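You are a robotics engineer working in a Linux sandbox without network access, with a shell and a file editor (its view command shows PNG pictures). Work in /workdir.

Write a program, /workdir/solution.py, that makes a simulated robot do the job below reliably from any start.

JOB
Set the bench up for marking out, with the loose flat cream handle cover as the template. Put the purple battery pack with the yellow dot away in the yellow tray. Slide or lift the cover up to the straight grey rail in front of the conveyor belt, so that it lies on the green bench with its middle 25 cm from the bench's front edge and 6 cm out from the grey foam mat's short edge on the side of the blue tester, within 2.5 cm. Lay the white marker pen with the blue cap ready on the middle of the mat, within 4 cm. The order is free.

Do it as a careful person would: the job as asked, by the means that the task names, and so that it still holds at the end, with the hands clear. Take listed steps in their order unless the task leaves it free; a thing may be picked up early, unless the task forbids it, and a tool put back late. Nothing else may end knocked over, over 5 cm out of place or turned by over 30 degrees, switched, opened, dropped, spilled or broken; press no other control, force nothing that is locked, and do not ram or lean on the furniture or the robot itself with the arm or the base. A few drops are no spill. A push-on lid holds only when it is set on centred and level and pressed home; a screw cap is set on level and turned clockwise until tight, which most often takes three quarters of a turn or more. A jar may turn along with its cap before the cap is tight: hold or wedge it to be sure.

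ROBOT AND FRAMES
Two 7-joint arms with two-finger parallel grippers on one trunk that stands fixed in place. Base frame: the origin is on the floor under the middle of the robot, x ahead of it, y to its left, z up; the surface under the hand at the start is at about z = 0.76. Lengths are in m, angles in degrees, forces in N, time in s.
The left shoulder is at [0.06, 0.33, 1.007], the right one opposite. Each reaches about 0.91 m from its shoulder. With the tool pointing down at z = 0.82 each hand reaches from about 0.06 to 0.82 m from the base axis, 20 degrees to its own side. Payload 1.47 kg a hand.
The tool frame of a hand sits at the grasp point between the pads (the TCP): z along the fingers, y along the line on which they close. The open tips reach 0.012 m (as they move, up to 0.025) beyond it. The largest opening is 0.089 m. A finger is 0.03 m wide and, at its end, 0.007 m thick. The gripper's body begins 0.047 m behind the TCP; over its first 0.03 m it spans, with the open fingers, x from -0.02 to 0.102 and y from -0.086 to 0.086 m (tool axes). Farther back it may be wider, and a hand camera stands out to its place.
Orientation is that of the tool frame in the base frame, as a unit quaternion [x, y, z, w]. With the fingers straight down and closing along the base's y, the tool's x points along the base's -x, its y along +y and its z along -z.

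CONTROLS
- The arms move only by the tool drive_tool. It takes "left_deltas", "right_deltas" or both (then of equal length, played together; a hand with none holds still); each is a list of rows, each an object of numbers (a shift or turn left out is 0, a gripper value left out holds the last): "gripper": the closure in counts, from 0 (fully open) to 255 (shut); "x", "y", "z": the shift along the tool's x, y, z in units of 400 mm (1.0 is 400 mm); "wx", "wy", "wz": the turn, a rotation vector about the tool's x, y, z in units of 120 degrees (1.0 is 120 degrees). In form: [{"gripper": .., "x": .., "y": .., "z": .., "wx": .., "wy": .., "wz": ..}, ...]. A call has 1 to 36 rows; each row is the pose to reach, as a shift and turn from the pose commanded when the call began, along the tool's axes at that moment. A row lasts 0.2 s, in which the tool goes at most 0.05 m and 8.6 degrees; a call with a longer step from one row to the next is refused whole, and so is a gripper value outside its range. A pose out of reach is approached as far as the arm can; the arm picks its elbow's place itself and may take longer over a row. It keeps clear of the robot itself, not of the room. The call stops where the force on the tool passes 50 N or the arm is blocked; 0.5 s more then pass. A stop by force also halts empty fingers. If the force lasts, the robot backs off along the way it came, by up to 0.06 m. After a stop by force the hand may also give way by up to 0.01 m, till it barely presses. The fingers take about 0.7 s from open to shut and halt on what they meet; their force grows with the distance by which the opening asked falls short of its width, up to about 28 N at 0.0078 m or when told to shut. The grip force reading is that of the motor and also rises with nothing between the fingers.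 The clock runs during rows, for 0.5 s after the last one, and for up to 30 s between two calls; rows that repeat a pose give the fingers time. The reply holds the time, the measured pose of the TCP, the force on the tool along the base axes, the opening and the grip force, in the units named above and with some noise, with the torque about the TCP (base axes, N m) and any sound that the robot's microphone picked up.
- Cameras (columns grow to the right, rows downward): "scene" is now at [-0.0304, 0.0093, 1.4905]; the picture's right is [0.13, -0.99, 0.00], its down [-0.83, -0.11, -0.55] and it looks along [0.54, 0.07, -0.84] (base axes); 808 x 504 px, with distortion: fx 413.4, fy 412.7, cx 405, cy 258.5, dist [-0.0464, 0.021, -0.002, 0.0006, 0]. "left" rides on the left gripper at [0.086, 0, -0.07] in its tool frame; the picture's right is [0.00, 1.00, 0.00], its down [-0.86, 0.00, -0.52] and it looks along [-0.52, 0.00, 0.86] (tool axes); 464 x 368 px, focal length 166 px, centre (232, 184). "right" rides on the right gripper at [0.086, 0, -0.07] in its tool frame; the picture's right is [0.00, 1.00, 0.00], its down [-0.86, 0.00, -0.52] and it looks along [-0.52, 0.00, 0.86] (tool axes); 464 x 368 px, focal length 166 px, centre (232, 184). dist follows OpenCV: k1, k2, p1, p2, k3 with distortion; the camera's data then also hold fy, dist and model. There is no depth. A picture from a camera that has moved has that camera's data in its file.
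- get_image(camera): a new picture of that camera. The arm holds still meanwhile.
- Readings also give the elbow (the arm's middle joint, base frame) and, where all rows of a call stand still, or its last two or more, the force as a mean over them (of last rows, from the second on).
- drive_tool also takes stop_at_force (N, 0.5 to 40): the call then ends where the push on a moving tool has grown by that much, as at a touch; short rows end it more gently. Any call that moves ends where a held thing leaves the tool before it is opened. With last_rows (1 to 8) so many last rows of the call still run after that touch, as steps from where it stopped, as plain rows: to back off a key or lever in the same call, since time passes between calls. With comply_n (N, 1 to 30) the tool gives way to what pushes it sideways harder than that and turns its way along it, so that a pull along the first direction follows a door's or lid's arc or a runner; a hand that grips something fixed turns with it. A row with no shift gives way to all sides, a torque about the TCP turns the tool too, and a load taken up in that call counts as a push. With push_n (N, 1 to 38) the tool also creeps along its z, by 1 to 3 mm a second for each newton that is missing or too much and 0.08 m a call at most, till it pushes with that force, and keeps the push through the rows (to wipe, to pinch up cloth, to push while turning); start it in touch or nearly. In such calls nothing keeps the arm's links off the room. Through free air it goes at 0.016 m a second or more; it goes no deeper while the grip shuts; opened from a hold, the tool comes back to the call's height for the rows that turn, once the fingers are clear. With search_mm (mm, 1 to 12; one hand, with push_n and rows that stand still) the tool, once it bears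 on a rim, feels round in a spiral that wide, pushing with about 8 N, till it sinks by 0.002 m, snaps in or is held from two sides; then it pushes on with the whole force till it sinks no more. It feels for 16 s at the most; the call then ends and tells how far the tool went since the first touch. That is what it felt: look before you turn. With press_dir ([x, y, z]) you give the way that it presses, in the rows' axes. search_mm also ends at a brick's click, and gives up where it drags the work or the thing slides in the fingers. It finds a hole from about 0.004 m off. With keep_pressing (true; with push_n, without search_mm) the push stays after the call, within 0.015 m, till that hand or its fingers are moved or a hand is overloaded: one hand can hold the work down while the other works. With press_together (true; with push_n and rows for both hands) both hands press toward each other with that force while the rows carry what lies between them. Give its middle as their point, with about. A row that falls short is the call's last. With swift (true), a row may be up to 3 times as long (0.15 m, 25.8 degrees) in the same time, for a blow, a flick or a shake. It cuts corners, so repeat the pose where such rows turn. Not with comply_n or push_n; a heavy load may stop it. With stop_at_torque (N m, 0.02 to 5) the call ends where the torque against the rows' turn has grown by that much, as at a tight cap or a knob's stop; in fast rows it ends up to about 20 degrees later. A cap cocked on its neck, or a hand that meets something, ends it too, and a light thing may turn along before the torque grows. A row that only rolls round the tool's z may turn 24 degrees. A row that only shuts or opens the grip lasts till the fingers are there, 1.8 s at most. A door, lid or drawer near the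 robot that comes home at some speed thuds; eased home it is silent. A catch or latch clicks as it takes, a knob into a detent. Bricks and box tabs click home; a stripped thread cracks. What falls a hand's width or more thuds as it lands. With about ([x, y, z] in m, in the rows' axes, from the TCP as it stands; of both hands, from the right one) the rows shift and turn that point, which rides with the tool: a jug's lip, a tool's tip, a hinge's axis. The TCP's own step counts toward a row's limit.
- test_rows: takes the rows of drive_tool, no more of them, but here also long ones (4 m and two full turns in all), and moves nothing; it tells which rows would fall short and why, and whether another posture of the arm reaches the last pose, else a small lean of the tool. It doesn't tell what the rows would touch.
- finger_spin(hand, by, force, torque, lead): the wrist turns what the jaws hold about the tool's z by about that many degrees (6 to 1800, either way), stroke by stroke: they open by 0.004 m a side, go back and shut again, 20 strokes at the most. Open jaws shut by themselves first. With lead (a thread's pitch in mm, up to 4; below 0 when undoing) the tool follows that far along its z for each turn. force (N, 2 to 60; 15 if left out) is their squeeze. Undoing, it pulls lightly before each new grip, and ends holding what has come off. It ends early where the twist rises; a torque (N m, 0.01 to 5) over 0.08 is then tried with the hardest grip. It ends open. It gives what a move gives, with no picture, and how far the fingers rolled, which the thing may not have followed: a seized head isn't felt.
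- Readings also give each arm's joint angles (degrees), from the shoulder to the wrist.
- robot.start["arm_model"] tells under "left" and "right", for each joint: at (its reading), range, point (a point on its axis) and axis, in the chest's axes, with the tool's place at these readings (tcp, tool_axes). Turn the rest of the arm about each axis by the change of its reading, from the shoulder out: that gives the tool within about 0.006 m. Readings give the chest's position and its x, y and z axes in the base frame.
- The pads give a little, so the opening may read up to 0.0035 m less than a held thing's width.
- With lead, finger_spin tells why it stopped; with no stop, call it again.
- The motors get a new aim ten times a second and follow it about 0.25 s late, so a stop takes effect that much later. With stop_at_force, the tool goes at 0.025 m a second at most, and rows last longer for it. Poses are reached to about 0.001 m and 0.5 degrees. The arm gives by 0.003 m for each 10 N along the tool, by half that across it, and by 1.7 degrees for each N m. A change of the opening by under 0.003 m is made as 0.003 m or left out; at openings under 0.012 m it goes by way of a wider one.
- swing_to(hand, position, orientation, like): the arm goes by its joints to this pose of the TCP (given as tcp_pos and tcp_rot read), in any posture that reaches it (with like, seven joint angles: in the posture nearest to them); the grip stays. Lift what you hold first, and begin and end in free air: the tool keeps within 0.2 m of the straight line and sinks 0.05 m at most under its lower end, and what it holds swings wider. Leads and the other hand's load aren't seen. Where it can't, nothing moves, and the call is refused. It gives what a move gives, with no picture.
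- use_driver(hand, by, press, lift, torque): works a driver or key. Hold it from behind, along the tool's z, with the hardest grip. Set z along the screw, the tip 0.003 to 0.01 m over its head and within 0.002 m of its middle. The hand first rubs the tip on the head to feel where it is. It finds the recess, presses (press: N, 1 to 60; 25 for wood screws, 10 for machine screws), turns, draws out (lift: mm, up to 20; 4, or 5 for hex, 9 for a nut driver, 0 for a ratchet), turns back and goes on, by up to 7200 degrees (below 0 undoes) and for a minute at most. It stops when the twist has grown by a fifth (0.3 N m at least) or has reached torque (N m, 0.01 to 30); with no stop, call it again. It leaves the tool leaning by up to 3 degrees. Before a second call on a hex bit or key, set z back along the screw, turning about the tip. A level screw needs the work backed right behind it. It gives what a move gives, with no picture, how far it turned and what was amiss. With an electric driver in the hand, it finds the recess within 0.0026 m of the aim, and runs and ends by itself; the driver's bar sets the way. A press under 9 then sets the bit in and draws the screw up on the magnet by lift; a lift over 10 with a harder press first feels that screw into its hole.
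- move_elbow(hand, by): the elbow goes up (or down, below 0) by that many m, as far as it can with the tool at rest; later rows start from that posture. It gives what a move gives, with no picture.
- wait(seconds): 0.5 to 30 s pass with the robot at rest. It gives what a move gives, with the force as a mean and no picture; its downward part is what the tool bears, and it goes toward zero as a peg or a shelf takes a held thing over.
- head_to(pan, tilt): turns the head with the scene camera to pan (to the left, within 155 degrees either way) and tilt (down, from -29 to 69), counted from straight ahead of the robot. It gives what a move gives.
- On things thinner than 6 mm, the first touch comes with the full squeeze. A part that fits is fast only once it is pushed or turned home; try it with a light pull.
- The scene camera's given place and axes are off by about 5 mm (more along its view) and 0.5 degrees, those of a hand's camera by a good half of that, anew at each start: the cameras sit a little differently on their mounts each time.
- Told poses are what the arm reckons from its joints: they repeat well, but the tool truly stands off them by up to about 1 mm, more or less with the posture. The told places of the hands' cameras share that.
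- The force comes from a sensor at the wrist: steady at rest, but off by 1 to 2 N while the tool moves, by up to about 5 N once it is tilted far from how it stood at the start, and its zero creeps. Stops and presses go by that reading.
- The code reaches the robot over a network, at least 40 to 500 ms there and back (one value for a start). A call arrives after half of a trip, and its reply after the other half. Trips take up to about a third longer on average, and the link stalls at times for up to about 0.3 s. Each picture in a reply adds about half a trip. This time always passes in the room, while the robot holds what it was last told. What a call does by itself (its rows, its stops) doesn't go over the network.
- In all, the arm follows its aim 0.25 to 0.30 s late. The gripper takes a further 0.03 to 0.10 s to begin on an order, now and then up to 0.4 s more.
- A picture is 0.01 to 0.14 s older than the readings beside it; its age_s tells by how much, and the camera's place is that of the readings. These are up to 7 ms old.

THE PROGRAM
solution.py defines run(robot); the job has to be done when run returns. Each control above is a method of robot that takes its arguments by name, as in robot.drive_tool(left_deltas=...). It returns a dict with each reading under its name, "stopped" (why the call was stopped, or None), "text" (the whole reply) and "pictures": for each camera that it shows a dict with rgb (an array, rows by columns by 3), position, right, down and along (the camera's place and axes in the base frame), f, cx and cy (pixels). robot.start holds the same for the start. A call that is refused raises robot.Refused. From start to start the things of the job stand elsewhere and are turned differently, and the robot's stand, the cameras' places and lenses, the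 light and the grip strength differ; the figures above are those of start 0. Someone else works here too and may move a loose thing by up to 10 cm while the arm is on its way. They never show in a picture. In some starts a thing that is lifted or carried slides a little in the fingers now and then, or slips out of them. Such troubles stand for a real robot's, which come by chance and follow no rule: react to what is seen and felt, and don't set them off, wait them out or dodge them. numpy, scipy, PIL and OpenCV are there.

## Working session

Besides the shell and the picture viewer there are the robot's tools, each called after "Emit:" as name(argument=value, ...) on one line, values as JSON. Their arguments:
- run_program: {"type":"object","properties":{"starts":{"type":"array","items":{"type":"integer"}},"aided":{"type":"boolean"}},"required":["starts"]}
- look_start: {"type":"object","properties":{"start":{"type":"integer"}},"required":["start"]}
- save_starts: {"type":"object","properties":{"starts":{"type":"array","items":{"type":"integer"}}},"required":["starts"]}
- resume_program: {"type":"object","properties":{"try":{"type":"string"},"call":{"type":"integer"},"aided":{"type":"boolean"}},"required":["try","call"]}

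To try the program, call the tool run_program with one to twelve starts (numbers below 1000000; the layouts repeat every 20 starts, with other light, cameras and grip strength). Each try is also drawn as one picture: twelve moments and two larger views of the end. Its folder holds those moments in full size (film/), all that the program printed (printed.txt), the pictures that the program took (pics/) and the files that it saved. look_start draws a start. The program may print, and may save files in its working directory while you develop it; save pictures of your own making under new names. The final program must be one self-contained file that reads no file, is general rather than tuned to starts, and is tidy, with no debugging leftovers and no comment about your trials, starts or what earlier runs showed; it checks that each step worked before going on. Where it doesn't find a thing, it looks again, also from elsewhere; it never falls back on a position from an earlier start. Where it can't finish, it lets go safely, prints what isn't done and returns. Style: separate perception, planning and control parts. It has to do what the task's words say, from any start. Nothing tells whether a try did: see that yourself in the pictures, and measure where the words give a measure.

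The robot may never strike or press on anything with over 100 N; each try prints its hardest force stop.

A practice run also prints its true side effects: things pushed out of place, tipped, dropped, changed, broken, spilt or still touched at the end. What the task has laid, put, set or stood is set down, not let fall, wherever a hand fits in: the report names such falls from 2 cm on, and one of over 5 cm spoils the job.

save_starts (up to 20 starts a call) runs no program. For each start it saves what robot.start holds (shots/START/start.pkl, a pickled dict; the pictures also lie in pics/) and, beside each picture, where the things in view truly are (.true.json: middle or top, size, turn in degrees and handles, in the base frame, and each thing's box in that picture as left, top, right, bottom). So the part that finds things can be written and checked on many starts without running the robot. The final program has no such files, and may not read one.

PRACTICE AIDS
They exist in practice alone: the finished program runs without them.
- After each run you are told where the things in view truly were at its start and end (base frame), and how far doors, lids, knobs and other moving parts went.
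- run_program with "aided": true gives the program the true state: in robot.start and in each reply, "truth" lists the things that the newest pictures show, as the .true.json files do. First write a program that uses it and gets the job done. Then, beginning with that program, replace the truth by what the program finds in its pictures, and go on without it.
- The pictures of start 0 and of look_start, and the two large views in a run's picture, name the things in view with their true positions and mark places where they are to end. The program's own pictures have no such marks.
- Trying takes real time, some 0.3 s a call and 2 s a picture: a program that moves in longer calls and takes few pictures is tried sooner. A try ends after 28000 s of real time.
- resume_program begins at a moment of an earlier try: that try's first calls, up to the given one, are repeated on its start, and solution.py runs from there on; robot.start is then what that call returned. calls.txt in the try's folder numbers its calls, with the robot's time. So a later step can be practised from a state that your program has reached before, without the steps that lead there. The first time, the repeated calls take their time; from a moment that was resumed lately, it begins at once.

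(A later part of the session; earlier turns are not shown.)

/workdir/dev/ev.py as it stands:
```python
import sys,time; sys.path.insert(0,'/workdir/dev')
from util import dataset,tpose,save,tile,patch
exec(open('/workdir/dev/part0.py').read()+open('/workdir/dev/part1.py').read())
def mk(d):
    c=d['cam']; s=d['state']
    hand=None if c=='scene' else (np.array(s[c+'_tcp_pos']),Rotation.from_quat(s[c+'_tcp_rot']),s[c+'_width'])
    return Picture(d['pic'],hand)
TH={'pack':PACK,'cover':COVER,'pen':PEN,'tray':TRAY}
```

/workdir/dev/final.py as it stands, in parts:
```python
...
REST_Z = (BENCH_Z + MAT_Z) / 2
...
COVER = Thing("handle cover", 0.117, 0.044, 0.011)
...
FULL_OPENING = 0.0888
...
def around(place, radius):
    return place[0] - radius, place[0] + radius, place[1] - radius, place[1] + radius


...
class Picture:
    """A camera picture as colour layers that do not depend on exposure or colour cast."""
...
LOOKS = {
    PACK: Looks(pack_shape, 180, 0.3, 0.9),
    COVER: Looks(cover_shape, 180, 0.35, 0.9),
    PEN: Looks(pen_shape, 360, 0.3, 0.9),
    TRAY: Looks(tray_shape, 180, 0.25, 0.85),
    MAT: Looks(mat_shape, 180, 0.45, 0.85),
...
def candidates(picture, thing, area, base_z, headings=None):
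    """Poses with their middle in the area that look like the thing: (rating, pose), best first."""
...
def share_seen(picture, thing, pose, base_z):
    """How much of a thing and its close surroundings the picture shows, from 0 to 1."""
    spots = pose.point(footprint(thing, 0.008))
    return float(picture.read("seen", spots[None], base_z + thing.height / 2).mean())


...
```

```bash
cd /workdir/dev && cat part0.py part1.py
```

```text
"""Set the bench up for marking out: pack into the tray, cover to the rail, pen on the mat.

Lengths are in metres and angles in degrees, in the robot's base frame. A heading is the
direction of a thing's long axis; a yaw is the direction of the tool's x axis (camera side).
"""
from collections import namedtuple
from contextlib import suppress
from itertools import product

import cv2
import numpy as np
from scipy.spatial.transform import Rotation

# ----------------------------------------------------------------------------------------
# The job, the things and the robot
# ----------------------------------------------------------------------------------------

COVER_FROM_FRONT = 0.25
COVER_FROM_MAT = 0.06

BENCH_Z = 0.76
MAT_Z = 0.765
REST_Z = (BENCH_Z + MAT_Z) / 2

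Thing = namedtuple("Thing", "name length width height")
PACK = Thing("yellow dotted pack", 0.066, 0.036, 0.018)
COVER = Thing("handle cover", 0.117, 0.044, 0.011)
PEN = Thing("marker pen", 0.135, 0.018, 0.018)
TRAY = Thing("yellow tray", 0.218, 0.118, 0.03)
MAT = Thing("foam mat", 0.40, 0.27, 0.005)
RIM_Z = BENCH_Z + TRAY.height
TRAY_WALL = 0.012
LEAD_LENGTH = 0.065
LEAD_DROOP = 0.038
DOT_LEAST = 0.25

SHOULDER = {"left": np.array([0.06, 0.33, 1.007]), "right": np.array([0.06, -0.33, 1.007])}
SIDE = {"left": 1, "right": -1}
FULL_OPENING = 0.0888
FINGER_WIDTH = 0.03
FINGER_THICKNESS = 0.008


class Pose(namedtuple("Pose", "x y heading")):
    """A place and direction on the bench."""

    @property
    def xy(self):
        return np.array([self.x, self.y])

    def point(self, local):
        """Base-frame place of points given along and across the heading."""
        return self.xy + np.asarray(local) @ axes(self.heading)

    def local(self, points):
        """Base-frame points, measured along and across the heading."""
        return (np.asarray(points) - self.xy) @ axes(self.heading).T

    def moved(self, along=0.0, across=0.0, turn=0.0):
        return Pose(*self.point([along, across]), self.heading + turn)


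class Bench(namedtuple("Bench", "mat side front rail edge")):
    """The bench, measured from the mat's middle with the heading away from the robot.

    side is +1 if the tester stands to the left and -1 if to the right; the carton is opposite.
    front and rail lie along the heading; edge is the mat's short edge on the tester's side.
    """

    def place(self, depth, out, turn=0.0):
        """The pose at a depth from the front edge and a distance out from the mat's edge."""
        return self.mat.moved(self.front + depth, self.side * (self.edge + out), turn)

    def measure(self, place):
        """Depth from the front edge and distance out from the mat's edge."""
        along, across = self.mat.local(place[:2])
        return along - self.front, self.side * across - self.edge

    def area(self, near, far):
        """A box round the bench top between two distances out from the mat's edge."""
        corners = np.array([self.place(depth, out).xy for out in (near, far)
                            for depth in (0.01, self.rail - self.front)])
        return corners[:, 0].min(), corners[:, 0].max(), corners[:, 1].min(), corners[:, 1].max()


def axes(heading):
    c, s = np.cos(np.radians(heading)), np.sin(np.radians(heading))
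    return np.array([[c, s], [-s, c]])


def wrap(angle, period=360.0):
    return (angle + period / 2) % period - period / 2


def distance(a, b):
    return float(np.hypot(a[0] - b[0], a[1] - b[1]))


def grid(x0, x1, y0, y1, step):
    """Points spread evenly over a rectangle, its edges included."""
    xs = np.linspace(x0, x1, int(round(abs(x1 - x0) / step)) + 1)
    ys = np.linspace(y0, y1, int(round(abs(y1 - y0) / step)) + 1)
    return np.stack(np.meshgrid(xs, ys, indexing="ij"), axis=-1).reshape(-1, 2)


def footprint(thing, margin=0.0):
    """Points all over a thing and a margin round it, along and across its heading."""
    a, b = thing.length / 2 + margin, thing.width / 2 + margin
    return grid(-a, a, -b, b, 0.006)


def around(place, radius):
    return place[0] - radius, place[0] + radius, place[1] - radius, place[1] + radius


def overlap(a, b):
    x0, y0 = max(a[0], b[0]), max(a[2], b[2])
    return x0, max(x0, min(a[1], b[1])), y0, max(y0, min(a[3], b[3]))


def mean_pose(poses):
    """The mean of poses of a thing that looks the same when turned half round."""
    turns = [wrap(pose.heading - poses[0].heading, 180) for pose in poses]
    return Pose(*np.mean([pose.xy for pose in poses], axis=0), poses[0].heading + np.mean(turns))


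def gap(points, thing, pose):
    """The least distance from some points to a thing's outline; below zero inside it."""
    beyond = np.abs(pose.local(points)) - [thing.length / 2, thing.width / 2]
    return float((np.linalg.norm(np.maximum(beyond, 0), axis=-1)
                  + np.minimum(beyond.max(axis=-1), 0)).min())


def coincide(thing, a, b):
    """Whether two poses of a thing overlap so much that they must be one and the same."""
    inside = np.abs(b.local(a.point(footprint(thing)))) < [thing.length / 2, thing.width / 2]
    return inside.all(axis=1).mean() > 0.15


def tip_reach(opening):
    """How far the fingertips stand out beyond the TCP; the linkage swings them on an arc."""
    return float(np.interp(opening, [0.0, 0.019, 0.04, 0.051, 0.061, 0.075, FULL_OPENING],
                           [0.0243, 0.0252, 0.024, 0.0227, 0.0208, 0.0174, 0.0121]))


# ----------------------------------------------------------------------------------------
# Perception: pictures, top views and the shapes that are looked for in them
# ----------------------------------------------------------------------------------------

class Picture:
    """A camera picture as colour layers that do not depend on exposure or colour cast."""

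    def __init__(self, data, hand=None, correction=(0.0, 0.0)):
        self.data = data
        self.position = np.asarray(data["position"], float) + [*correction, 0.0]
        self.axes = np.array([data["right"], data["down"], data["along"]], float)
        rgb = cv2.GaussianBlur(np.asarray(data["rgb"], np.float32), (0, 0), 0.6)
        r, g, b = np.moveaxis(rgb / self._grey(rgb) + 0.05, 2, 0)
        light = np.log((r + g) / 2)
        cream = light - np.log(b)
        self.layers = {
            "light": light,
            "cream": cream,
            "purple": np.clip(np.log(np.minimum(r, b) / g) / 0.3, 0, 1),
            "dark": np.clip(-1.5 - light / 0.3, 0, 1),
            "blue": np.clip(np.minimum(np.log(b / g * np.sqrt(r / g)) / 0.3,
                                       np.log(b / r) / 0.3 - 1), 0, 1),
            "yellow": np.clip(np.log(np.minimum(r, g) / b) / 0.7, 0, 1),
            "green": np.clip(np.log(g / np.maximum(r, 0.95 * b)) / 0.15, 0, 1),
            "red": np.clip(np.log(r / np.maximum(g, b)) / 0.4, 0, 1),
            "grey": (np.clip(2 - np.log(np.max([r, g, b], 0) / np.min([r, g, b], 0)) / 0.17, 0, 1)
                     * np.clip(light / 0.3 + 3, 0, 1)),
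            "seen": self._unhidden(rgb.shape[:2], hand),
        }

    @staticmethod
    def _grey(rgb):
        """The colour that grey surfaces have here: the commonest among the pale pixels."""
        pixels = rgb[::2, ::2].reshape(-1, 3) + 1.0
        chroma = np.log(pixels[:, [0, 2]] / pixels[:, [1]])
        level = pixels.mean(axis=1)
        pale = ((np.abs(chroma).max(axis=1) < 0.35) & (pixels.max(axis=1) < 252)
                & (level > 0.45 * np.percentile(level, 95)))
        if pale.sum() < 100:
            return np.full(3, np.percentile(level, 75), np.float32)
        counts, red, blue = np.histogram2d(*chroma[pale].T, 35, [[-0.35, 0.35]] * 2)
        i, j = np.unravel_index(cv2.GaussianBlur(counts, (0, 0), 1.5).argmax(), counts.shape)
        near = np.abs(chroma - [red[i] + 0.01, blue[j] + 0.01]).max(axis=1) < 0.08
        return np.median(pixels[pale & near], axis=0).astype(np.float32)

    def _unhidden(self, shape, hand):
        """One where the room is seen, zero where the camera looks at its own hand."""
        seen = np.ones(shape, np.uint8)
        if hand is not None:
            position, rotation, opening = hand
            inner, tip = opening / 2 - 0.001, tip_reach(opening) + 0.001
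            parts = [(0.024, [(y, z) for y in (-0.09, 0.09) for z in (-0.045, -0.09)])]
            for s in (-1, 1):
                parts.append((0.017, [(s * inner, tip), (s * (inner + 0.01), tip),
                                      (s * inner, tip - 0.05), (s * (inner + 0.017), tip - 0.05)]))
                parts.append((0.015, [(s * inner, tip - 0.04), (s * (inner + 0.025), tip - 0.035),
                                      (s * (inner + 0.045), -0.05), (s * 0.02, -0.06)]))
            for half, outline in parts:
                corners = [(x, y, z) for x in (-half, half) for y, z in outline]
                pixels = np.stack(self.project(position + rotation.apply(corners)), axis=-1)
                cv2.fillConvexPoly(seen, cv2.convexHull(pixels.round().astype(np.int32)), 0)
        return seen.astype(np.float32)

    def project(self, points):
        """Column and row of base-frame points; far outside for what lies out of view."""
        x, y, z = np.moveaxis(((points - self.position) @ self.axes.T).astype(np.float32), -1, 0)
        x, y = x / np.maximum(z, 1e-3), y / np.maximum(z, 1e-3)
        if self.data.get("dist") is not None:
            k1, k2, p1, p2, k3 = (float(k) for k in self.data["dist"])
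            x, y = np.clip(x, -2, 2), np.clip(y, -2, 2)
            r2 = x * x + y * y
            scale = 1 + r2 * (k1 + r2 * (k2 + r2 * k3))
            x, y = (x * scale + 2 * p1 * x * y + p2 * (r2 + 2 * x * x),
                    y * scale + 2 * p2 * x * y + p1 * (r2 + 2 * y * y))
        f = float(self.data["f"])
        column = np.where(z > 1e-3, float(self.data["cx"]) + f * x, -1e3)
        row = float(self.data["cy"]) + float(self.data.get("fy", f)) * y
        return np.clip(column, -1e3, 2e3), np.clip(row, -1e3, 2e3)

    def read(self, layer, places, z):
        """A layer's values at a table of places (rows, columns, 2) that lie at height z."""
        points = np.concatenate([places, np.full((*places.shape[:2], 1), z)], axis=2)
        return self.lookup(layer, self.project(points))

    def lookup(self, layer, pixels):
        return cv2.remap(self.layers[layer], *pixels, cv2.INTER_LINEAR)


class TopView:
    """A picture redrawn as seen from straight above, true to scale at one height."""

    def __init__(self, picture, area, z, step):
        self.picture, self.step = picture, step
        self.corner = np.array([area[0], area[2]])
        x, y = np.meshgrid(np.arange(area[0], area[1], step), np.arange(area[2], area[3], step),
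                           indexing="ij")
        self.pixels = picture.project(np.dstack([x, y, np.full_like(x, z)]))
        self.seen = (picture.lookup("seen", self.pixels) > 0.99).astype(np.float32)
        self.layers = {}

    def mean(self, layer, centres, offsets):
        """Mean of a layer over the offsets from each centre; NaN where that is mostly unseen."""
        if layer not in self.layers:
            self.layers[layer] = self.picture.lookup(layer, self.pixels) * self.seen
        strides = [self.seen.shape[1], 1]
        index = (np.rint((centres - self.corner) / self.step).astype(int) @ strides)[:, None]
        index = index + np.rint(offsets / self.step).astype(int) @ strides
        seen = self.seen.take(index).sum(axis=1)
        total = self.layers[layer].take(index).sum(axis=1)
        return np.where(seen >= 0.4 * len(offsets), total / np.maximum(seen, 1), np.nan)


class Fitter:
    """Rates poses of a shape within an area of a picture."""

    def __init__(self, picture, thing, area, base_z, step, spacing):
        margin = np.hypot(thing.length, thing.width) / 2 + 0.04
        self.area = np.add(area, [-margin, margin, -margin, margin])
        self.picture, self.thing, self.base_z = picture, thing, base_z
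        self.step, self.spacing = step, spacing
        self.views = {}

    def rate(self, shape, centres, heading):
        def mean(layer, box, level=0.6):
            if level not in self.views:
                z = self.base_z + level * self.thing.height
                self.views[level] = TopView(self.picture, self.area, z, self.step)
            offsets = grid(*box, self.spacing) @ axes(heading)
            return self.views[level].mean(layer, centres, offsets)
        return np.nan_to_num(shape(mean), nan=-1.0)


def borders(thing, near, far):
    """The four strips from near to far outside a thing's outline (inside it if negative)."""
    a, b = thing.length / 2, thing.width / 2
    along, across = 0.85 * a, 0.7 * b
    return [(-along, along, b + near, b + far), (-along, along, -b - far, -b - near),
            (a + near, a + far, -across, across), (-a - far, -a - near, -across, across)]


def contrasts(mean, layer, thing, depth, levels=(0.6, 0.6, 0.6, 0.6)):
    """By how much a layer is higher just inside each of a thing's four sides than outside."""
    strips = zip(borders(thing, -depth, -0.001), borders(thing, 0.001, depth), levels)
    return np.array([mean(layer, inner, level) - mean(layer, outer, level)
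                     for inner, outer, level in strips])


def cover_shape(mean):
    """A plain oblong, lighter and creamier than its surroundings all the way round."""
    def stands_out(inner, outer):
        lighter, creamier = (mean(layer, inner) - mean(layer, outer) for layer in ("light", "cream"))
        return np.tanh((lighter + 2 * creamier) / 0.5)
    strips = list(zip(borders(COVER, -0.008, -0.001), borders(COVER, 0.001, 0.008)))
    flanks = np.array([[stands_out((*part, *inner[2:]), (*part, *outer[2:]))
                        for part in ((-0.051, -0.037), (-0.035, 0.035), (0.037, 0.051))]
                       for inner, outer in strips[:2]])
    ends = [stands_out(inner, outer) for inner, outer in strips[2:]]
    sides = np.array([*flanks[:, 1], *ends, flanks[:, 0].min(axis=0), flanks[:, 2].min(axis=0)])
    cream = np.array([mean("cream", (s * 0.005, s * 0.05, -0.012, 0.012)) for s in (-1, 1)])
    coloured = (np.clip(cream.min(axis=0) / 0.08 + 0.25, 0, 1)
                * np.clip((0.45 - cream.max(axis=0)) / 0.1, 0, 1))
    plain = np.clip(1.2 - mean("dark", (-0.03, 0.03, -0.014, 0.014)) / 0.06, 0, 1)
    return coloured * plain * (0.6 * sides.min(axis=0) + 0.4 * sides.mean(axis=0))


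def pen_shape(mean):
    """A blue cap at the head of a white barrel that ends in a blue plug."""
    def blue(start, end, beyond, level):
        flanks = [mean("blue", (start, end, s * 0.011, s * 0.017), level) for s in (-1, 1)]
        excess = (mean("blue", (start, end, -0.007, 0.007), level) - np.mean(flanks, axis=0)
                  - 0.3 * mean("blue", (*beyond, -0.006, 0.006), level))
        return np.tanh(np.maximum(excess, 0) / 0.6)
    cap = blue(0.022, 0.065, (0.07, 0.078), 0.8)
    plug = blue(-0.067, -0.061, (-0.078, -0.072), 1.0)
    barrel = (-0.056, 0.014, -0.005, 0.005)
    beside = [mean("light", (-0.056, 0.014, s * 0.01, s * 0.015)) for s in (-1, 1)]
    white = np.tanh((mean("light", barrel) - np.mean(beside, axis=0)) / 0.3)
    return cap * np.clip(mean("grey", barrel) * 2 - 0.6, 0, 1) * (0.2 + 0.3 * white + 0.6 * plug)


def pack_shape(mean):
    """A purple oblong; its end faces are bare, so there only the top is purple."""
    sides = contrasts(mean, "purple", PACK, 0.008, (0.6, 0.6, 0.9, 0.9))
    return 0.3 * sides.min(axis=0) + 0.7 * sides.mean(axis=0)


def tray_shape(mean):
    """A yellow rim that stands out a little over a yellow base."""
    rim = np.array([mean("yellow", box, 1.0) for box in borders(TRAY, -0.005, 0.0)])
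    base = np.array([mean("yellow", box, 0.0) for box in borders(TRAY, -0.009, -0.005)[2:]])
    beyond = np.array([np.fmin(mean("yellow", high, 1.0), mean("yellow", low, 0.0)) for high, low
                       in zip(borders(TRAY, 0.001, 0.006), borders(TRAY, -0.003, 0.002))])
    sides = rim - np.nan_to_num(beyond, nan=0.5)
    return (0.3 * sides.min(axis=0) + 0.7 * sides.mean(axis=0)) * np.nan_to_num(base, nan=1).mean(0)


def mat_shape(mean):
    """A grey oblong with a strip of green bench along the whole of each short edge."""
    a, b = MAT.length / 2, MAT.width / 2
    strips = [mean("green", (s * (a + 0.005), s * (a + 0.03), 0.015 - b, b - 0.015)) for s in (-1, 1)]
    near, far, *short = contrasts(mean, "grey", MAT, 0.015)
    return 0.3 * (np.min(short, axis=0) + np.mean(strips, axis=0) + near) + 0.1 * far


Looks = namedtuple("Looks", "shape period least whole")
LOOKS = {
    PACK: Looks(pack_shape, 180, 0.3, 0.9),
    COVER: Looks(cover_shape, 180, 0.35, 0.9),
    PEN: Looks(pen_shape, 360, 0.3, 0.9),
    TRAY: Looks(tray_shape, 180, 0.25, 0.85),
    MAT: Looks(mat_shape, 180, 0.45, 0.85),
}


def candidates(picture, thing, area, base_z, headings=None):
    """Poses with their middle in the area that look like the thing: (rating, pose), best first."""
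    shape, period, least, whole = LOOKS[thing]
    scale = 2 if thing.length > 0.2 else 1
    centres = grid(*area, 0.004 * scale)
    if headings is None:
        headings = np.arange(0, period, 7.5)
    coarse = Fitter(picture, thing, area, base_z, 0.002, 0.007 * scale)
    ratings = np.array([coarse.rate(shape, centres, heading) for heading in headings])
    found = []
    for _ in range(5):
        i, j = np.unravel_index(ratings.argmax(), ratings.shape)
        if ratings[i, j] < 0.4 * least:
            break
        found.append(refine(picture, thing, Pose(*centres[j], headings[i]), base_z, scale))
        ratings[:, np.linalg.norm(centres - centres[j], axis=1) < 0.03 * scale] = -1.0
    found.sort(reverse=True)
    return [(rating, pose) for rank, (rating, pose) in enumerate(found)
            if rating >= least and share_seen(picture, thing, pose, base_z) >= whole
            and not any(coincide(thing, pose, better) for _, better in found[:rank])]


def share_seen(picture, thing, pose, base_z):
    """How much of a thing and its close surroundings the picture shows, from 0 to 1."""
    spots = pose.point(footprint(thing, 0.008))
    return float(picture.read("seen", spots[None], base_z + thing.height / 2).mean())


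def refine(picture, thing, pose, base_z, scale):
    """The best rating near a rough pose, and the middle of the poses that come close to it."""
    area = around(pose, 0.007 * scale)
    centres = grid(*area, 0.001 * scale)
    headings = pose.heading + np.arange(-9, 9.1, 1.5)
    fine = Fitter(picture, thing, area, base_z, 0.001, 0.003 * scale)
    ratings = np.array([fine.rate(LOOKS[thing].shape, centres, heading) for heading in headings])
    best = float(ratings.max())
    weights = np.exp((ratings - best) / (0.02 * max(best, 0.1)))
    weights /= weights.sum()
    return best, Pose(*(weights.sum(axis=0) @ centres), weights.sum(axis=1) @ headings)


def dot_strength(picture, pose, base_z):
    """How clearly a pack shows a yellow dot on its top, at the end away from its heading."""
    def peak(end):
        spots = pose.point(grid(end * 0.017, end * 0.028, -0.013, 0.013, 0.001)).reshape(12, 27, 2)
        yellow, red = (picture.read(layer, spots, base_z + PACK.height) for layer in ("yellow", "red"))
        return float(cv2.blur(yellow - np.maximum(red - 0.5, 0), (5, 5))[2:-2, 2:-2].max())
    return peak(-1) - max(peak(1), 0.0)


def find(picture, thing, area):
    """The pose of a thing with its middle in the area, or None if it is not seen there."""
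    found = candidates(picture, thing, area, BENCH_Z if thing is TRAY else REST_Z)
    return found[0][1] if found else None


def find_cover(picture, area, bench):
    """Like find, but passes over the handle of the fan that lies across the rail by the carton."""
    for _, pose in candidates(picture, COVER, area, REST_Z):
        farthest = bench.mat.local(pose.point(footprint(COVER)))[:, 0].max()
        if farthest < bench.rail + 0.01 or bench.measure(pose)[1] > -MAT.length / 2:
            return pose
    return None


def find_packs(picture, area):
    """Every pack in the area, heading away from its yellow dot: (dot strength, pose), best first."""
    packs = [max((dot_strength(picture, way, REST_Z), way) for way in (pose, pose.moved(turn=180)))
             for _, pose in candidates(picture, PACK, area, REST_Z)]
    return sorted(packs, reverse=True)


def find_mat(picture):
    """The mat's middle, heading away from the robot, or None."""
    found = candidates(picture, MAT, (0.3, 0.75, -0.45, 0.45), BENCH_Z, np.arange(60, 121, 7.5))
    return found[0][1].moved(turn=-90) if found else None


def tester_side(picture, mat):
    """+1 if the blue tester stands to the left of the mat, -1 if to the right."""
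    def blue(side):
        spots = mat.point(grid(0.0, MAT.width / 2, side * 0.35, side * 0.65, 0.004))
        return picture.read("blue", spots[None], BENCH_Z + 0.03).mean()
    return max((-1, 1), key=blue)


def green_edge(picture, line, span, z):
    """How far ahead of a rough line the green top ends; NaN if no such edge is seen."""
    along, across = np.arange(-0.05, 0.0501, 0.001), np.arange(-span, span, 0.002)
    places = line.point(np.stack(np.meshgrid(along, across), axis=-1))
    green = np.where(picture.read("seen", places, z) > 0.99, picture.read("green", places, z), np.nan)
    windows = np.lib.stride_tricks.sliding_window_view(green, 17, axis=1)
    drop = np.nan_to_num(windows[..., :8].mean(axis=2) - windows[..., 9:].mean(axis=2))
    clear = drop.max(axis=1) > 0.5
    return np.median(along[8:-8][drop.argmax(axis=1)][clear]) if clear.mean() > 0.25 else np.nan


def find_edges(picture, mat, side):
    """The bench's front edge, the rail and the mat's short edge, as Bench holds them."""
    a, b = MAT.width / 2, MAT.length / 2
    beside = side * (b + 0.07)
    return np.array([
        -a - green_edge(picture, mat.moved(-a, beside, 180), 0.06, BENCH_Z),
        a + 0.02 + green_edge(picture, mat.moved(a + 0.02, beside), 0.06, BENCH_Z),
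        b - green_edge(picture, mat.moved(0.04, side * b, -side * 90), 0.08, MAT_Z)])


def tray_lies_at(picture, tray):
    """Whether the visible part of the tray's wall stands where it is expected."""
    spots = tray.point(np.vstack([grid(*box, 0.004) for box in borders(TRAY, -0.014, -0.01)]))
    seen, yellow = (picture.read(layer, spots[None], RIM_Z)[0] for layer in ("seen", "yellow"))
    return (yellow[seen > 0.99] > 0.5).sum() >= 0.65 * (seen > 0.99).sum()


def held_shift(picture, thing, tool, base_z):
    """How far a held thing's middle lies from the TCP along the tool's x, judged by its near end."""
    layer, least = {PACK: ("purple", 0.3), COVER: ("cream", 0.06), PEN: ("blue", 0.3)}[thing]
    along = np.arange(max(thing.length / 2 - 0.07, -0.005), thing.length / 2 + 0.06, 0.001)
    across = np.linspace(-0.3, 0.3, 9) * thing.width
    places = tool.point(np.stack(np.meshgrid(along, across), axis=-1))
    profile = picture.read(layer, places, base_z + 0.7 * thing.height).mean(axis=0)
    windows = np.lib.stride_tricks.sliding_window_view(profile, 13)
    drop = windows[:, :6].mean(axis=1) - windows[:, 7:].mean(axis=1)
    return along[6:-6][drop.argmax()] - thing.length / 2 if drop.max() > least else None
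```

```bash
cd /workdir && ls runs/015_start61 runs/015_start61/pics | head -120; cut -c1-150 runs/015_start61/calls.txt | sed -n 55,140p; cat dev/trailer.py; cat dev/exp2.py
```

```text
runs/015_start61:
calls.txt
film
film.png
pics
printed.txt
solution.py

runs/015_start61/pics:
000_left.json
000_left.png
000_right.json
000_right.png
000_scene.json
000_scene.png
008_scene.json
008_scene.png
010_right.json
010_right.png
013_right.json
013_right.png
015_scene.json
015_scene.png
017_right.json
017_right.png
020_right.json
020_right.png
022_scene.json
022_scene.png
028_right.json
028_right.png
036_right.json
036_right.png
048_right.json
048_right.png
054_right.json
054_right.png
063_left.json
063_left.png
070_left.json
070_left.png
077_left.json
077_left.png
081_scene.json
081_scene.png
086_left.json
086_left.png
090_scene.json
090_scene.png
096_left.json
096_left.png
100_scene.json
100_scene.png
105_left.json
105_left.png
108_scene.json
108_scene.png
112_left.json
112_left.png
116_scene.json
116_scene.png
120_left.json
120_left.png
124_scene.json
124_scene.png
127_left.json
127_left.png
131_scene.json
131_scene.png
135_left.json
135_left.png
138_left.json
138_left.png
144_left.json
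144_left.png
145_left.json
145_left.png
152_left.json
152_left.png
153_left.json
153_left.png
160_left.json
160_left.png
161_left.json
161_left.png
167_left.json
167_left.png
168_left.json
168_left.png
175_left.json
175_left.png
177_left.json
177_left.png
184_left.json
184_left.png
185_left.json
185_left.png
191_left.json
191_left.png
192_left.json
192_left.png
199_left.json
199_left.png
202_scene.json
202_scene.png
206_left.json
206_left.png
213_left.json
213_left.png
221_left.json
221_left.png
223_left.json
223_left.png
229_left.json
229_left.png
237_left.json
237_left.png
240_scene.json
240_scene.png
55 107.9 s get_image
56 109.8 s drive_tool
57 111.3 s drive_tool
58 113.6 s drive_tool
59 115.0 s drive_tool
60 116.7 s drive_tool
61 117.0 s get_image
62 119.4 s drive_tool
63 122.3 s drive_tool
64 122.8 s get_image
65 127.2 s drive_tool
66 129.7 s drive_tool
67 130.9 s drive_tool
68 131.2 s get_image
69 133.6 s drive_tool
70 137.0 s drive_tool
71 137.4 s get_image
72 142.0 s drive_tool
73 143.2 s drive_tool
74 145.1 s drive_tool
75 146.2 s drive_tool
76 146.6 s get_image
77 149.7 s drive_tool
78 152.8 s drive_tool
79 153.2 s get_image
80 157.8 s drive_tool
81 160.3 s drive_tool
82 161.4 s drive_tool
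83 161.7 s get_image
84 164.1 s drive_tool
85 167.5 s drive_tool
86 167.9 s get_image
87 171.6 s drive_tool
88 174.1 s drive_tool
89 175.2 s drive_tool
90 175.5 s get_image
91 177.9 s drive_tool
92 180.7 s drive_tool
93 181.2 s get_image
94 185.0 s drive_tool
95 186.7 s drive_tool
96 187.9 s drive_tool
97 188.3 s get_image
98 190.7 s drive_tool
99 193.5 s drive_tool
100 193.9 s get_image
101 198.0 s drive_tool
102 199.9 s drive_tool
103 200.3 s get_image
104 202.6 s drive_tool
105 206.1 s drive_tool
106 206.5 s get_image
107 210.9 s drive_tool
108 213.3 s drive_tool
109 214.4 s drive_tool
110 214.8 s get_image
111 218.7 s drive_tool
112 219.0 s get_image
113 220.6 s drive_tool
114 222.1 s drive_tool
115 223.6 s drive_tool
116 224.9 s drive_tool
117 226.5 s drive_tool
118 226.9 s get_image
119 227.8 s get_image
120 229.9 s drive_tool
121 231.5 s drive_tool
122 232.9 s drive_tool
123 234.2 s drive_tool
124 235.7 s drive_tool
125 236.0 s get_image
126 236.9 s get_image
127 239.2 s drive_tool
128 240.6 s drive_tool
129 242.1 s drive_tool
130 243.4 s drive_tool
131 245.0 s drive_tool
132 245.3 s get_image
133 246.2 s get_image
134 247.8 s drive_tool
135 249.3 s drive_tool
136 250.8 s drive_tool
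137 252.2 s drive_tool
138 253.7 s drive_tool
139 254.0 s get_image
140 254.9 s get_image


import pickle as _pk, os as _os
_run = run
def _r(v):
    return None if v is None else tuple(round(float(x), 3) for x in v)
def run(robot):
    n = [0]
    def wrapm(cls, name, fmt):
        f = getattr(cls, name)
        def g(self, *a, **k):
            out = f(self, *a, **k)
            t = fmt(self, a, k, out)
            if t: print('  .', t)
            return out
        setattr(cls, name, g)
    T = {}
    def upd(r):
        tr = r.get('truth') or []
        for t in tr if isinstance(tr, list) else tr.get('things', []):
            T[t['name'] + ('' if 'centre' in t else ' top')] = t
        return [t['name'] for t in tr] if isinstance(tr, list) else []
    upd(robot.start)
    now = []
    def shoot(self, camera):
        r = self.robot.get_image(camera=camera)
        now[:] = upd(r)
        return r['pictures'][camera]
    Rig.shoot = shoot
    def shot(self, a, k, out):
        n[0] += 1
        _pk.dump(dict(pic=out, T=dict(T), now=list(now), state={k: v for k, v in self.readings.items() if k not in ('pictures', 'arm_model')}, cam=a[0]), open(f'q{n[0]:02d}_{a[0]}.pkl', 'wb'))
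        return f'pic {n[0]} {a[0]} ' + ' '.join(f"{k[:3]}{_r(T[k]['centre'])}{T[k]['yaw']}" for k in ('yellow dotted pack', 'handle cover', 'marker pen') if k in now)
    wrapm(Rig, 'shoot', shot)
    def act(self, a, k, out):
        r = self.readings
        h = 'left' if 'left_deltas' in k or k.get('hand') == 'left' else 'right'
        snd = [l for l in r['text'].splitlines() if 'sound' in l or 'heard' in l]
        return f"{a[0][:5]} {h[0]} t{r['time_s']} {r[h+'_tcp_pos']} w{r[h+'_width']} F{r[h+'_contact_force']} j7 {r[h+'_joint angles'][6]} el {r[h+'_elbow'][2]} {out or ''} {snd or ''}"
    wrapm(Rig, 'act', act)
    wrapm(Job, 'spot', lambda s, a, k, o: f'SPOT {a[1].name} {_r(o)}')
    wrapm(Job, 'measure_bench', lambda s, a, k, o: f'BENCH {_r(s.bench.mat)} {_r(s.bench[1:])} corr {_r(s.scene_correction)} goal {_r(cover_goal(s.bench))}')
    wrapm(Job, 'measure_tray', lambda s, a, k, o: f'TRAY {_r(s.places.get(TRAY))} {[_r(p) for p in s.stored]}')
    g = globals()
    for name in ('plan', 'held_shift', 'tray_lies_at', 'candidates', 'find_edges'):
        def mkw(f, name):
            def w(*a, **k):
                o = f(*a, **k)
                if name == 'candidates': print('  . CAND', a[1].name, [(round(r, 2), _r(p)) for r, p in o[:3]])
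                elif name == 'plan': print('  . PLAN', a[1].name, o and (o[:4], _r(o.target), o.slide))
                else: print('  .', name, o)
                return o
            return w
        g[name] = mkw(g[name], name)
    _run(robot)
    print(' ' * 3000)

_DROP = {}
_cor = Carrier.carry_to_tray
def _dropper(self, pose):
    if _DROP.get('done'):
        return _cor(self, pose)
    _DROP['done'] = True
    arm, goal = self.arm, tool_pose(self.move, pose)
    clear_z = RIM_Z + LEAD_DROOP + 0.005 + tip_reach(self.thing.width)
    a = run_up(self.bench, arm.hand, arm.tool, goal)
    arm.glide(self.bench, a, self.carry_z, 0.025)
    arm.move(arm.tool, clear_z, step=0.012)
    d = _DROP['d']
    if isinstance(d, tuple):
        arm.move(goal, clear_z, step=0.025)
        spot = tool_pose(self.move, pose.moved(*d))
        arm.move(spot, clear_z, step=0.025)
        arm.move(spot, RIM_Z + 0.002 + tip_reach(0.036), step=0.01)
    else:
        s = d / distance(a, goal)
        arm.move(Pose(*(np.array(goal) + s * (np.array(a) - np.array(goal)))), clear_z, step=0.025)
    arm.grip(0.06); arm.move(arm.tool, 0.875, step=0.012); arm.grip(SHUT)
    print('DROPPED at', d, arm.tool)
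    raise Setback('test drop')
Carrier.carry_to_tray = _dropper
Job.do_all = Job.do
def _do(self):
    for arm in self.arms.values():
        arm.unfold()
    self.measure_bench(); self.measure_tray(); self.take_stock()
    for _ in range(2):
        self.bring(PACK); self.take_stock()
Job.do = _do
_run2 = run
def run(robot):
    y = robot.start['left_tcp_pos']
    key = round(robot.start['head pan, tilt'][0], 1)
    print('KEY', key, y)
    _DROP['d'] = DROPS.get(key, 0.06)
    _run2(robot)
```

```bash
cd /workdir/dev && cat > m61.py <<'E'
import cv2,numpy as np
R='../runs/015_start61/pics/'
ims=[cv2.imread(R+n+'.png') for n in ('063_left','077_left','086_left','096_left','138_left','144_left','199_left','206_left','213_left')]
rows=[np.hstack(ims[i:i+3]) for i in (0,3,6)]
cv2.imwrite('o.png',np.vstack(rows))
s=[cv2.imread(R+n+'.png') for n in ('022_scene','081_scene','202_scene')]
cv2.imwrite('o2.png',np.hstack([cv2.resize(x[130:400,250:560],None,fx=1.6,fy=1.6) for x in s]))
E
python3 m61.py; cat ev5.py | head -40; cat qk.py; ls
```

```text
from ev import *
from util import qdata
from multiprocessing import Pool
cv2.setNumThreads(1)
D=[d for d in dataset() if d['tag'] not in('gripped','lifted','over','carry') and not(d['tag']=='start' and d['cam']!='scene')] if len(sys.argv)<3 else []
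D+=[d for d in qdata(sys.argv[2] if len(sys.argv)>2 else '0*') if d['tag']!='held' and not(d['run']=='007_start25' and int(d['id'].split('/q')[1][:2])>16)]
L0=dict(LOOKS)
for k in LOOKS: LOOKS[k]=LOOKS[k]._replace(least=LOOKS[k].least*0.5)
def one(i):
    d=D[i]; P=mk(d); out=[]
    m=np.array(d['T']['foam mat top']['top'][:2])
    B=Bench(Pose(*(m+[0,0.005]),0),-1,-0.119,0.158,0.202)
    for k in sys.argv[1].split(','):
        th=TH[k]; p,hd,z=tpose(d,k)
        area=B.area(0.03-MAT.length,0.45 if k=='pack' else 0.2) if k!='tray' else B.area(0,0.5)
        C=candidates(P,th,area,BENCH_Z if k=='tray' else REST_Z); dot=0
        if k=='cover': C=[(r,q) for r,q in C if B.mat.local(q.point(footprint(COVER)))[:,0].max()<B.rail+0.01 or B.measure(q)[1]>-0.2]
        if k=='pack':
            red=d['T'].get('red dotted pack')
            tp,tth,_=tpose(d,'tray'); red=red['centre'] if red else Pose(*tp,tth).point([0.047,0.024])
            C=[(r,max([q,q.moved(turn=180)],key=lambda q:dot_strength(P,q,REST_Z))) for r,q in C if distance(q,red)>0.02]
        r,pose=max([c for c in C if distance(c[1],p)<0.022],default=(0,Pose(9,9,0)))
        rf=max([c[0] for c in C if distance(c[1],p)>0.022],default=0)
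        if k=='pack' and r: dot=dot_strength(P,pose,REST_Z)
        vis=share_seen(P,th,Pose(*p,hd),REST_Z)
        e=Pose(*p,hd).local(pose.xy)*1000
        tcp=np.array(d['state'].get(d['cam']+'_tcp_pos',[9,9,9])); near=distance(tcp,p)<0.05 and tcp[2]<0.9
        out.append((k,d['id'],'scene' if d['cam']=='scene' else 'near' if near else 'far',distance(tcp,p),vis,r,rf,e[0],e[1],wrap(pose.heading-hd,180 if k in('cover','tray') else 360),dot))
    return out
R=sum(Pool(2).map(one,range(len(D))),[])
for k in sys.argv[1].split(','):
    A=[r for r in R if r[0]==k]; least=L0[TH[k]].least
    print('==',k,least)
    for name in('scene','near','far'):
        B=[r for r in A if r[2]==name and r[4]>0.97 and (name=='scene' or r[3]<0.25)]; G=[r for r in B if r[5]>=least]
        if G: print(name,len(G),'/',len(B),'rating',np.percentile([r[5] for r in B],[0,5,20,50]).round(2),'rms',np.sqrt(np.mean([np.square(r[7:10]) for r in G],0)).round(1),'max',np.abs([r[7:10] for r in G]).max(0).round(1), np.percentile([r[10] for r in G],[0,5,20,50]).round(2) if k=='pack' else '')
    print('false',[(round(float(r[6]),2),r[1]) for r in sorted(A,key=lambda r:-r[6])[:5]])
    bad=[r for r in A if r[2]!='far' and ((r[4]>0.97 and r[5]<least*1.15) or (r[5]>=least and abs(r[9])>14))]
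    for r in bad[:8]: print('  BAD',r[1],r[2],'vis %.2f r %.2f false %.2f e %.0f %.0f %.0f'%r[4:10],'dot %.2f'%r[10])
import sys,glob,pickle,cv2,numpy as np
ims=[]
for a in sys.argv[1:]:
    run,ns=a.split(':')
    for n in ns.split(','):
        f=glob.glob(f'/workdir/runs/{run}/q{int(n):02d}_*.pkl')[0]; d=pickle.load(open(f,'rb'))
        im=np.ascontiguousarray(d['pic']['rgb'][...,::-1])
        if d['cam']=='scene': im=np.ascontiguousarray(im[60:428,150:614])
        cv2.putText(im,run+' '+n,(5,360),0,0.6,(0,0,255),2); ims.append(im)
k=min(len(ims),3)
while len(ims)%k: ims.append(ims[0]*0)
cv2.imwrite('/workdir/dev/o.png',np.vstack([np.hstack(ims[i:i+k]) for i in range(0,len(ims),k)]))
build.sh
ends.py
ends2.py
ev.py
ev1.py
ev2.py
ev3.py
ev4.py
ev5.py
ev6.py
exp1.py
exp2.py
exp3.py
final.py
m61.py
o.png
o2.png
part0.py
part1.py
part2.py
part3.py
part4.py
pk.py
proto.py
qk.py
rep.py
sheet.py
sheet0.png
sheet1.png
sheet2.png
sheet3.png
sheet4.png
show.py
t.py
trailer.py
util.py
v008
```

View /workdir/dev/o.png

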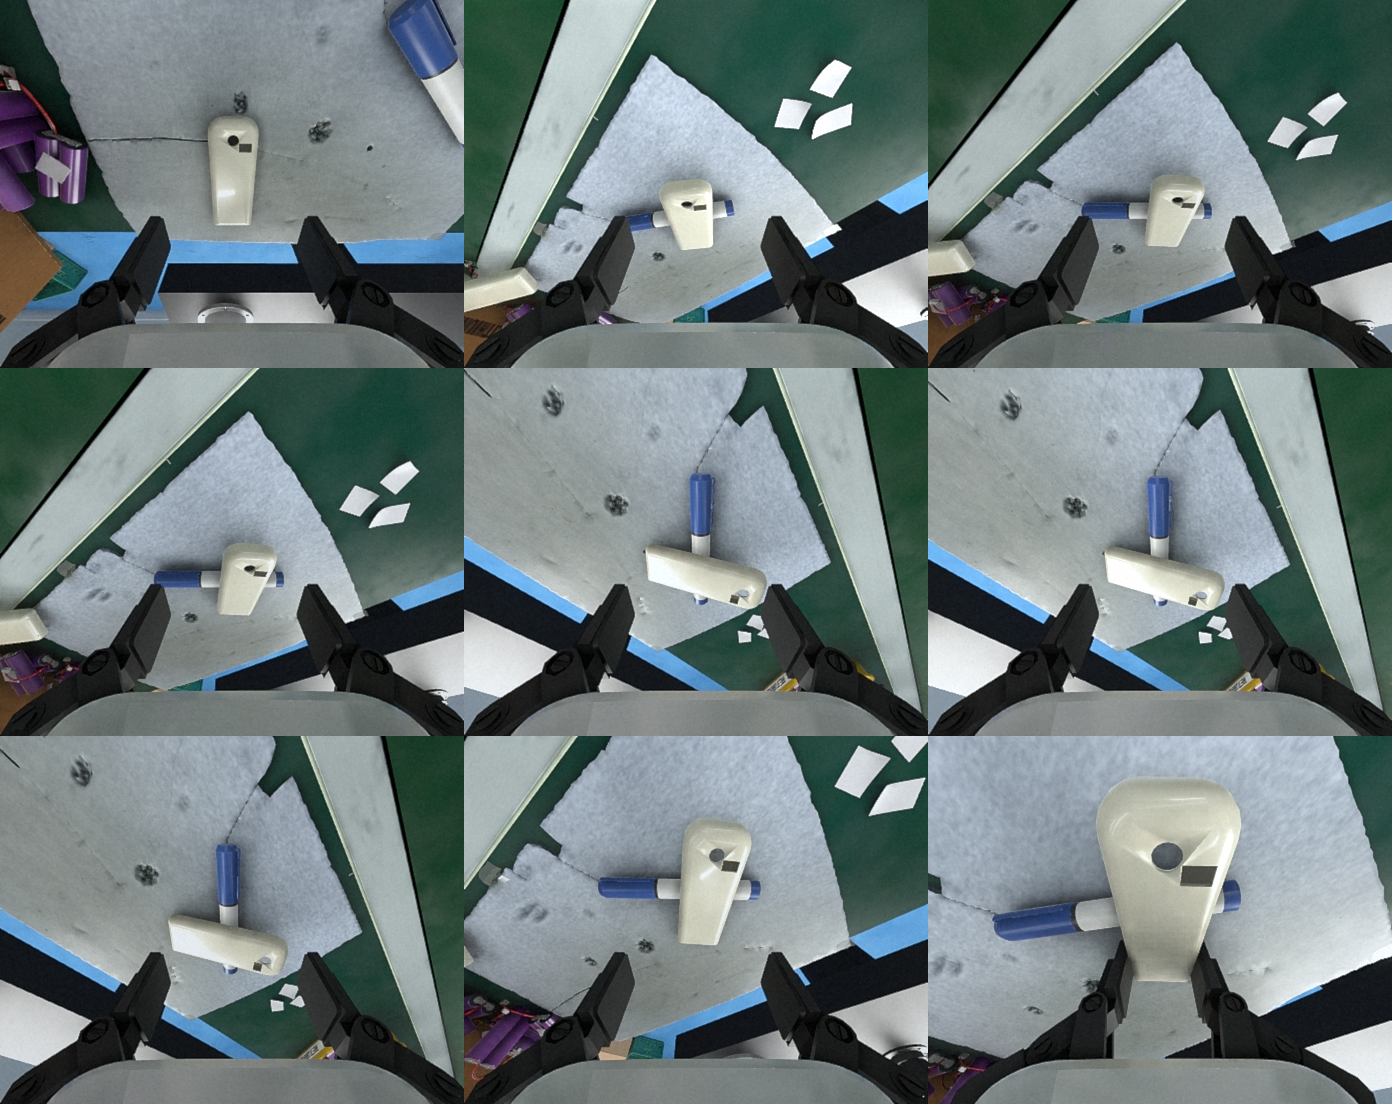

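View /workdir/dev/o2.png

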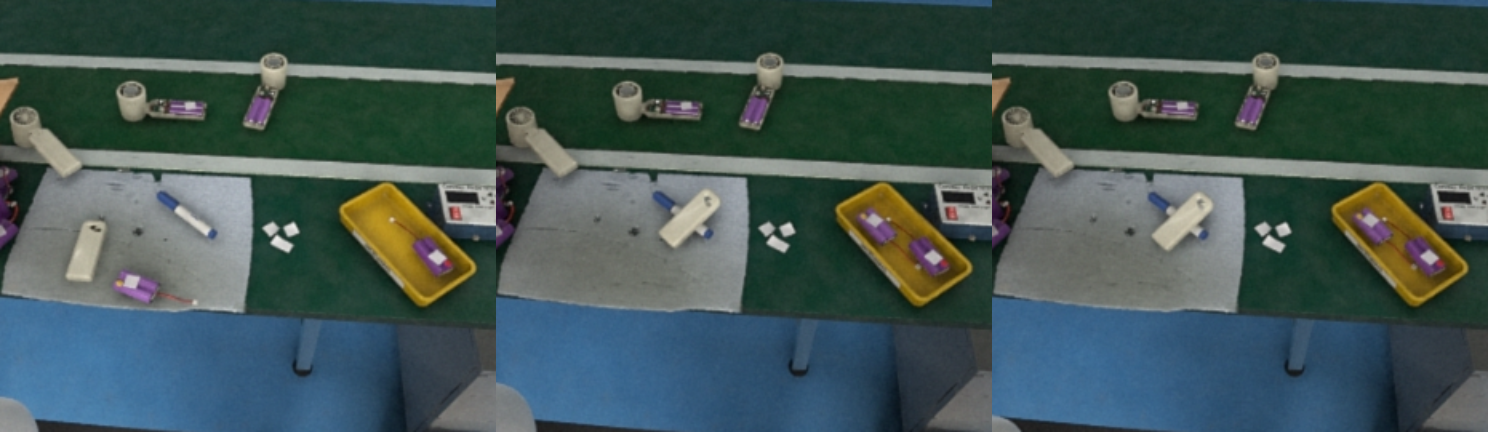

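```bash
cd /workdir/dev && cat ../runs/015_start61/pics/086_left.json; cat > m61b.py <<'E'
import sys,json,cv2,numpy as np
from final import *
def load(run,n,opening=FULL_OPENING):
    R=f'../runs/{run}/pics/'
    d=json.load(open(R+n+'.json')); d['rgb']=cv2.imread(R+n+'.png')[...,::-1]
    if 'scene' in n: return Picture(d),None
    A=np.array([d['right'],d['down'],d['along']]).T
    T=np.array([[0,1,0],[-0.86,0,-0.52],[-0.52,0,0.86]]).T
    Rm=Rotation.from_matrix(A@np.linalg.inv(T))
    pos=np.array(d['position'])-Rm.apply([0.086,0,-0.07])
    return Picture(d,(pos,Rm,opening)),pos
if __name__=='__main__':
  for k in LOOKS: LOOKS[k]=LOOKS[k]._replace(least=LOOKS[k].least*0.4,whole=0.7)
  for n in ('063_left','077_left','081_scene','086_left','096_left','105_left','138_left','144_left','199_left','202_scene','206_left'):
    P,pos=load('015_start61',n)
    if pos is not None: c=pos
    print(n,np.round(c,3))
    for dz in (0,0.006,0.012,0.018,0.024):
        C=candidates(P,COVER,around(c,0.09),REST_Z+dz)
        print('   ',dz,[(round(r,2),np.round(p,3).tolist(),round(share_seen(P,COVER,p,REST_Z+dz),2)) for r,p in C[:2]])
E
python3 m61b.py
```

```text
{"position": [0.6016, 0.0787, 0.9157], "right": [-0.5932, -0.805, 0.0018], "down": [-0.6885, 0.5085, 0.5171], "along": [-0.4171, 0.3055, -0.856], "f": 166.1, "cx": 232.0, "cy": 184.0, "age_s": 0.038}063_left [0.43  0.315 0.845]
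    0 [(0.68, [0.429, 0.314, -0.076], 1.0)]
    0.006 [(0.67, [0.435, 0.314, -0.002], 1.0)]
    0.012 [(0.58, [0.439, 0.314, -0.003], 1.0)]
    0.018 [(0.42, [0.441, 0.314, 0.001], 1.0)]
    0.024 [(0.27, [0.435, 0.314, 0.042], 1.0)]
077_left [0.521 0.111 0.845]
    0 [(0.28, [0.492, 0.153, 139.062], 1.0)]
    0.006 [(0.2, [0.495, 0.15, 140.046], 1.0)]
    0.012 [(0.18, [0.49, 0.154, 138.815], 1.0)]
    0.018 [(0.18, [0.493, 0.151, 137.814], 1.0)]
    0.024 [(0.18, [0.496, 0.147, 135.954], 1.0)]
081_scene [0.521 0.111 0.845]
    0 [(0.51, [0.511, 0.137, 143.678], 1.0)]
    0.006 [(0.55, [0.507, 0.136, 144.037], 1.0)]
    0.012 [(0.59, [0.502, 0.135, 144.323], 1.0)]
    0.018 [(0.62, [0.498, 0.134, 144.578], 1.0)]
    0.024 [(0.64, [0.494, 0.133, 144.762], 1.0)]
086_left [0.532 0.13  0.846]
    0 [(0.28, [0.488, 0.148, 129.718], 1.0)]
    0.006 [(0.2, [0.492, 0.146, 130.441], 1.0)]
    0.012 [(0.19, [0.489, 0.151, 130.666], 1.0)]
    0.018 [(0.19, [0.493, 0.149, 130.614], 1.0)]
    0.024 [(0.19, [0.494, 0.15, 130.046], 1.0)]
096_left [0.532 0.129 0.845]
    0 [(0.27, [0.488, 0.147, 130.24], 1.0)]
    0.006 [(0.21, [0.492, 0.145, 129.319], 1.0)]
    0.012 [(0.18, [0.501, 0.155, 101.69], 1.0)]
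    0.018 [(0.19, [0.493, 0.149, 129.647], 1.0)]
    0.024 [(0.18, [0.493, 0.151, 129.967], 1.0)]
105_left [0.532 0.13  0.845]
    0 [(0.28, [0.488, 0.148, 130.584], 1.0)]
    0.006 [(0.22, [0.492, 0.145, 130.217], 1.0)]
    0.012 [(0.19, [0.49, 0.15, 130.452], 1.0)]
    0.018 [(0.18, [0.494, 0.149, 129.697], 1.0)]
    0.024 [(0.17, [0.495, 0.149, 129.07], 1.0)]
138_left [0.51  0.16  0.846]
    0 [(0.5, [0.484, 0.133, 118.712], 1.0)]
    0.006 [(0.36, [0.488, 0.137, 113.323], 1.0)]
    0.012 [(0.36, [0.496, 0.125, 117.154], 0.96)]
    0.018 [(0.44, [0.5, 0.132, 117.012], 0.95)]
    0.024 [(0.44, [0.502, 0.139, 117.104], 0.94)]
144_left [0.515 0.158 0.846]
    0 [(0.48, [0.484, 0.133, 118.254], 0.99)]
    0.006 [(0.32, [0.488, 0.137, 112.905], 1.0)]
    0.012 [(0.38, [0.496, 0.125, 119.114], 0.98)]
    0.018 [(0.53, [0.502, 0.131, 120.47], 0.96)]
    0.024 [(0.55, [0.505, 0.137, 118.834], 0.94)]
199_left [0.515 0.158 0.845]
    0 [(0.33, [0.491, 0.133, 138.167], 1.0)]
    0.006 [(0.32, [0.488, 0.129, 122.307], 0.99)]
    0.012 [(0.47, [0.492, 0.133, 122.61], 0.98)]
    0.018 [(0.55, [0.497, 0.138, 122.152], 0.97)]
    0.024 [(0.54, [0.5, 0.143, 121.212], 0.96)]
202_scene [0.515 0.158 0.845]
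    0 [(0.56, [0.504, 0.141, 144.507], 1.0)]
    0.006 [(0.59, [0.499, 0.14, 144.65], 1.0)]
    0.012 [(0.62, [0.495, 0.139, 144.821], 1.0)]
    0.018 [(0.64, [0.491, 0.138, 145.069], 1.0)]
    0.024 [(0.66, [0.488, 0.137, 145.273], 1.0)]
206_left [0.477 0.169 0.845]
    0 [(0.6, [0.49, 0.146, 134.907], 1.0), (0.16, [0.383, 0.093, 46.009], 0.91)]
    0.006 [(0.61, [0.493, 0.146, 134.135], 1.0), (0.15, [0.394, 0.094, 41.431], 0.92)]
    0.012 [(0.5, [0.497, 0.144, 135.087], 1.0), (0.16, [0.395, 0.102, 61.811], 0.87)]
    0.018 [(0.31, [0.499, 0.143, 138.076], 1.0), (0.18, [0.413, 0.098, 41.561], 0.94)]
    0.024 [(0.19, [0.496, 0.146, 134.876], 1.0), (0.16, [0.411, 0.11, 62.585], 0.87)]
```

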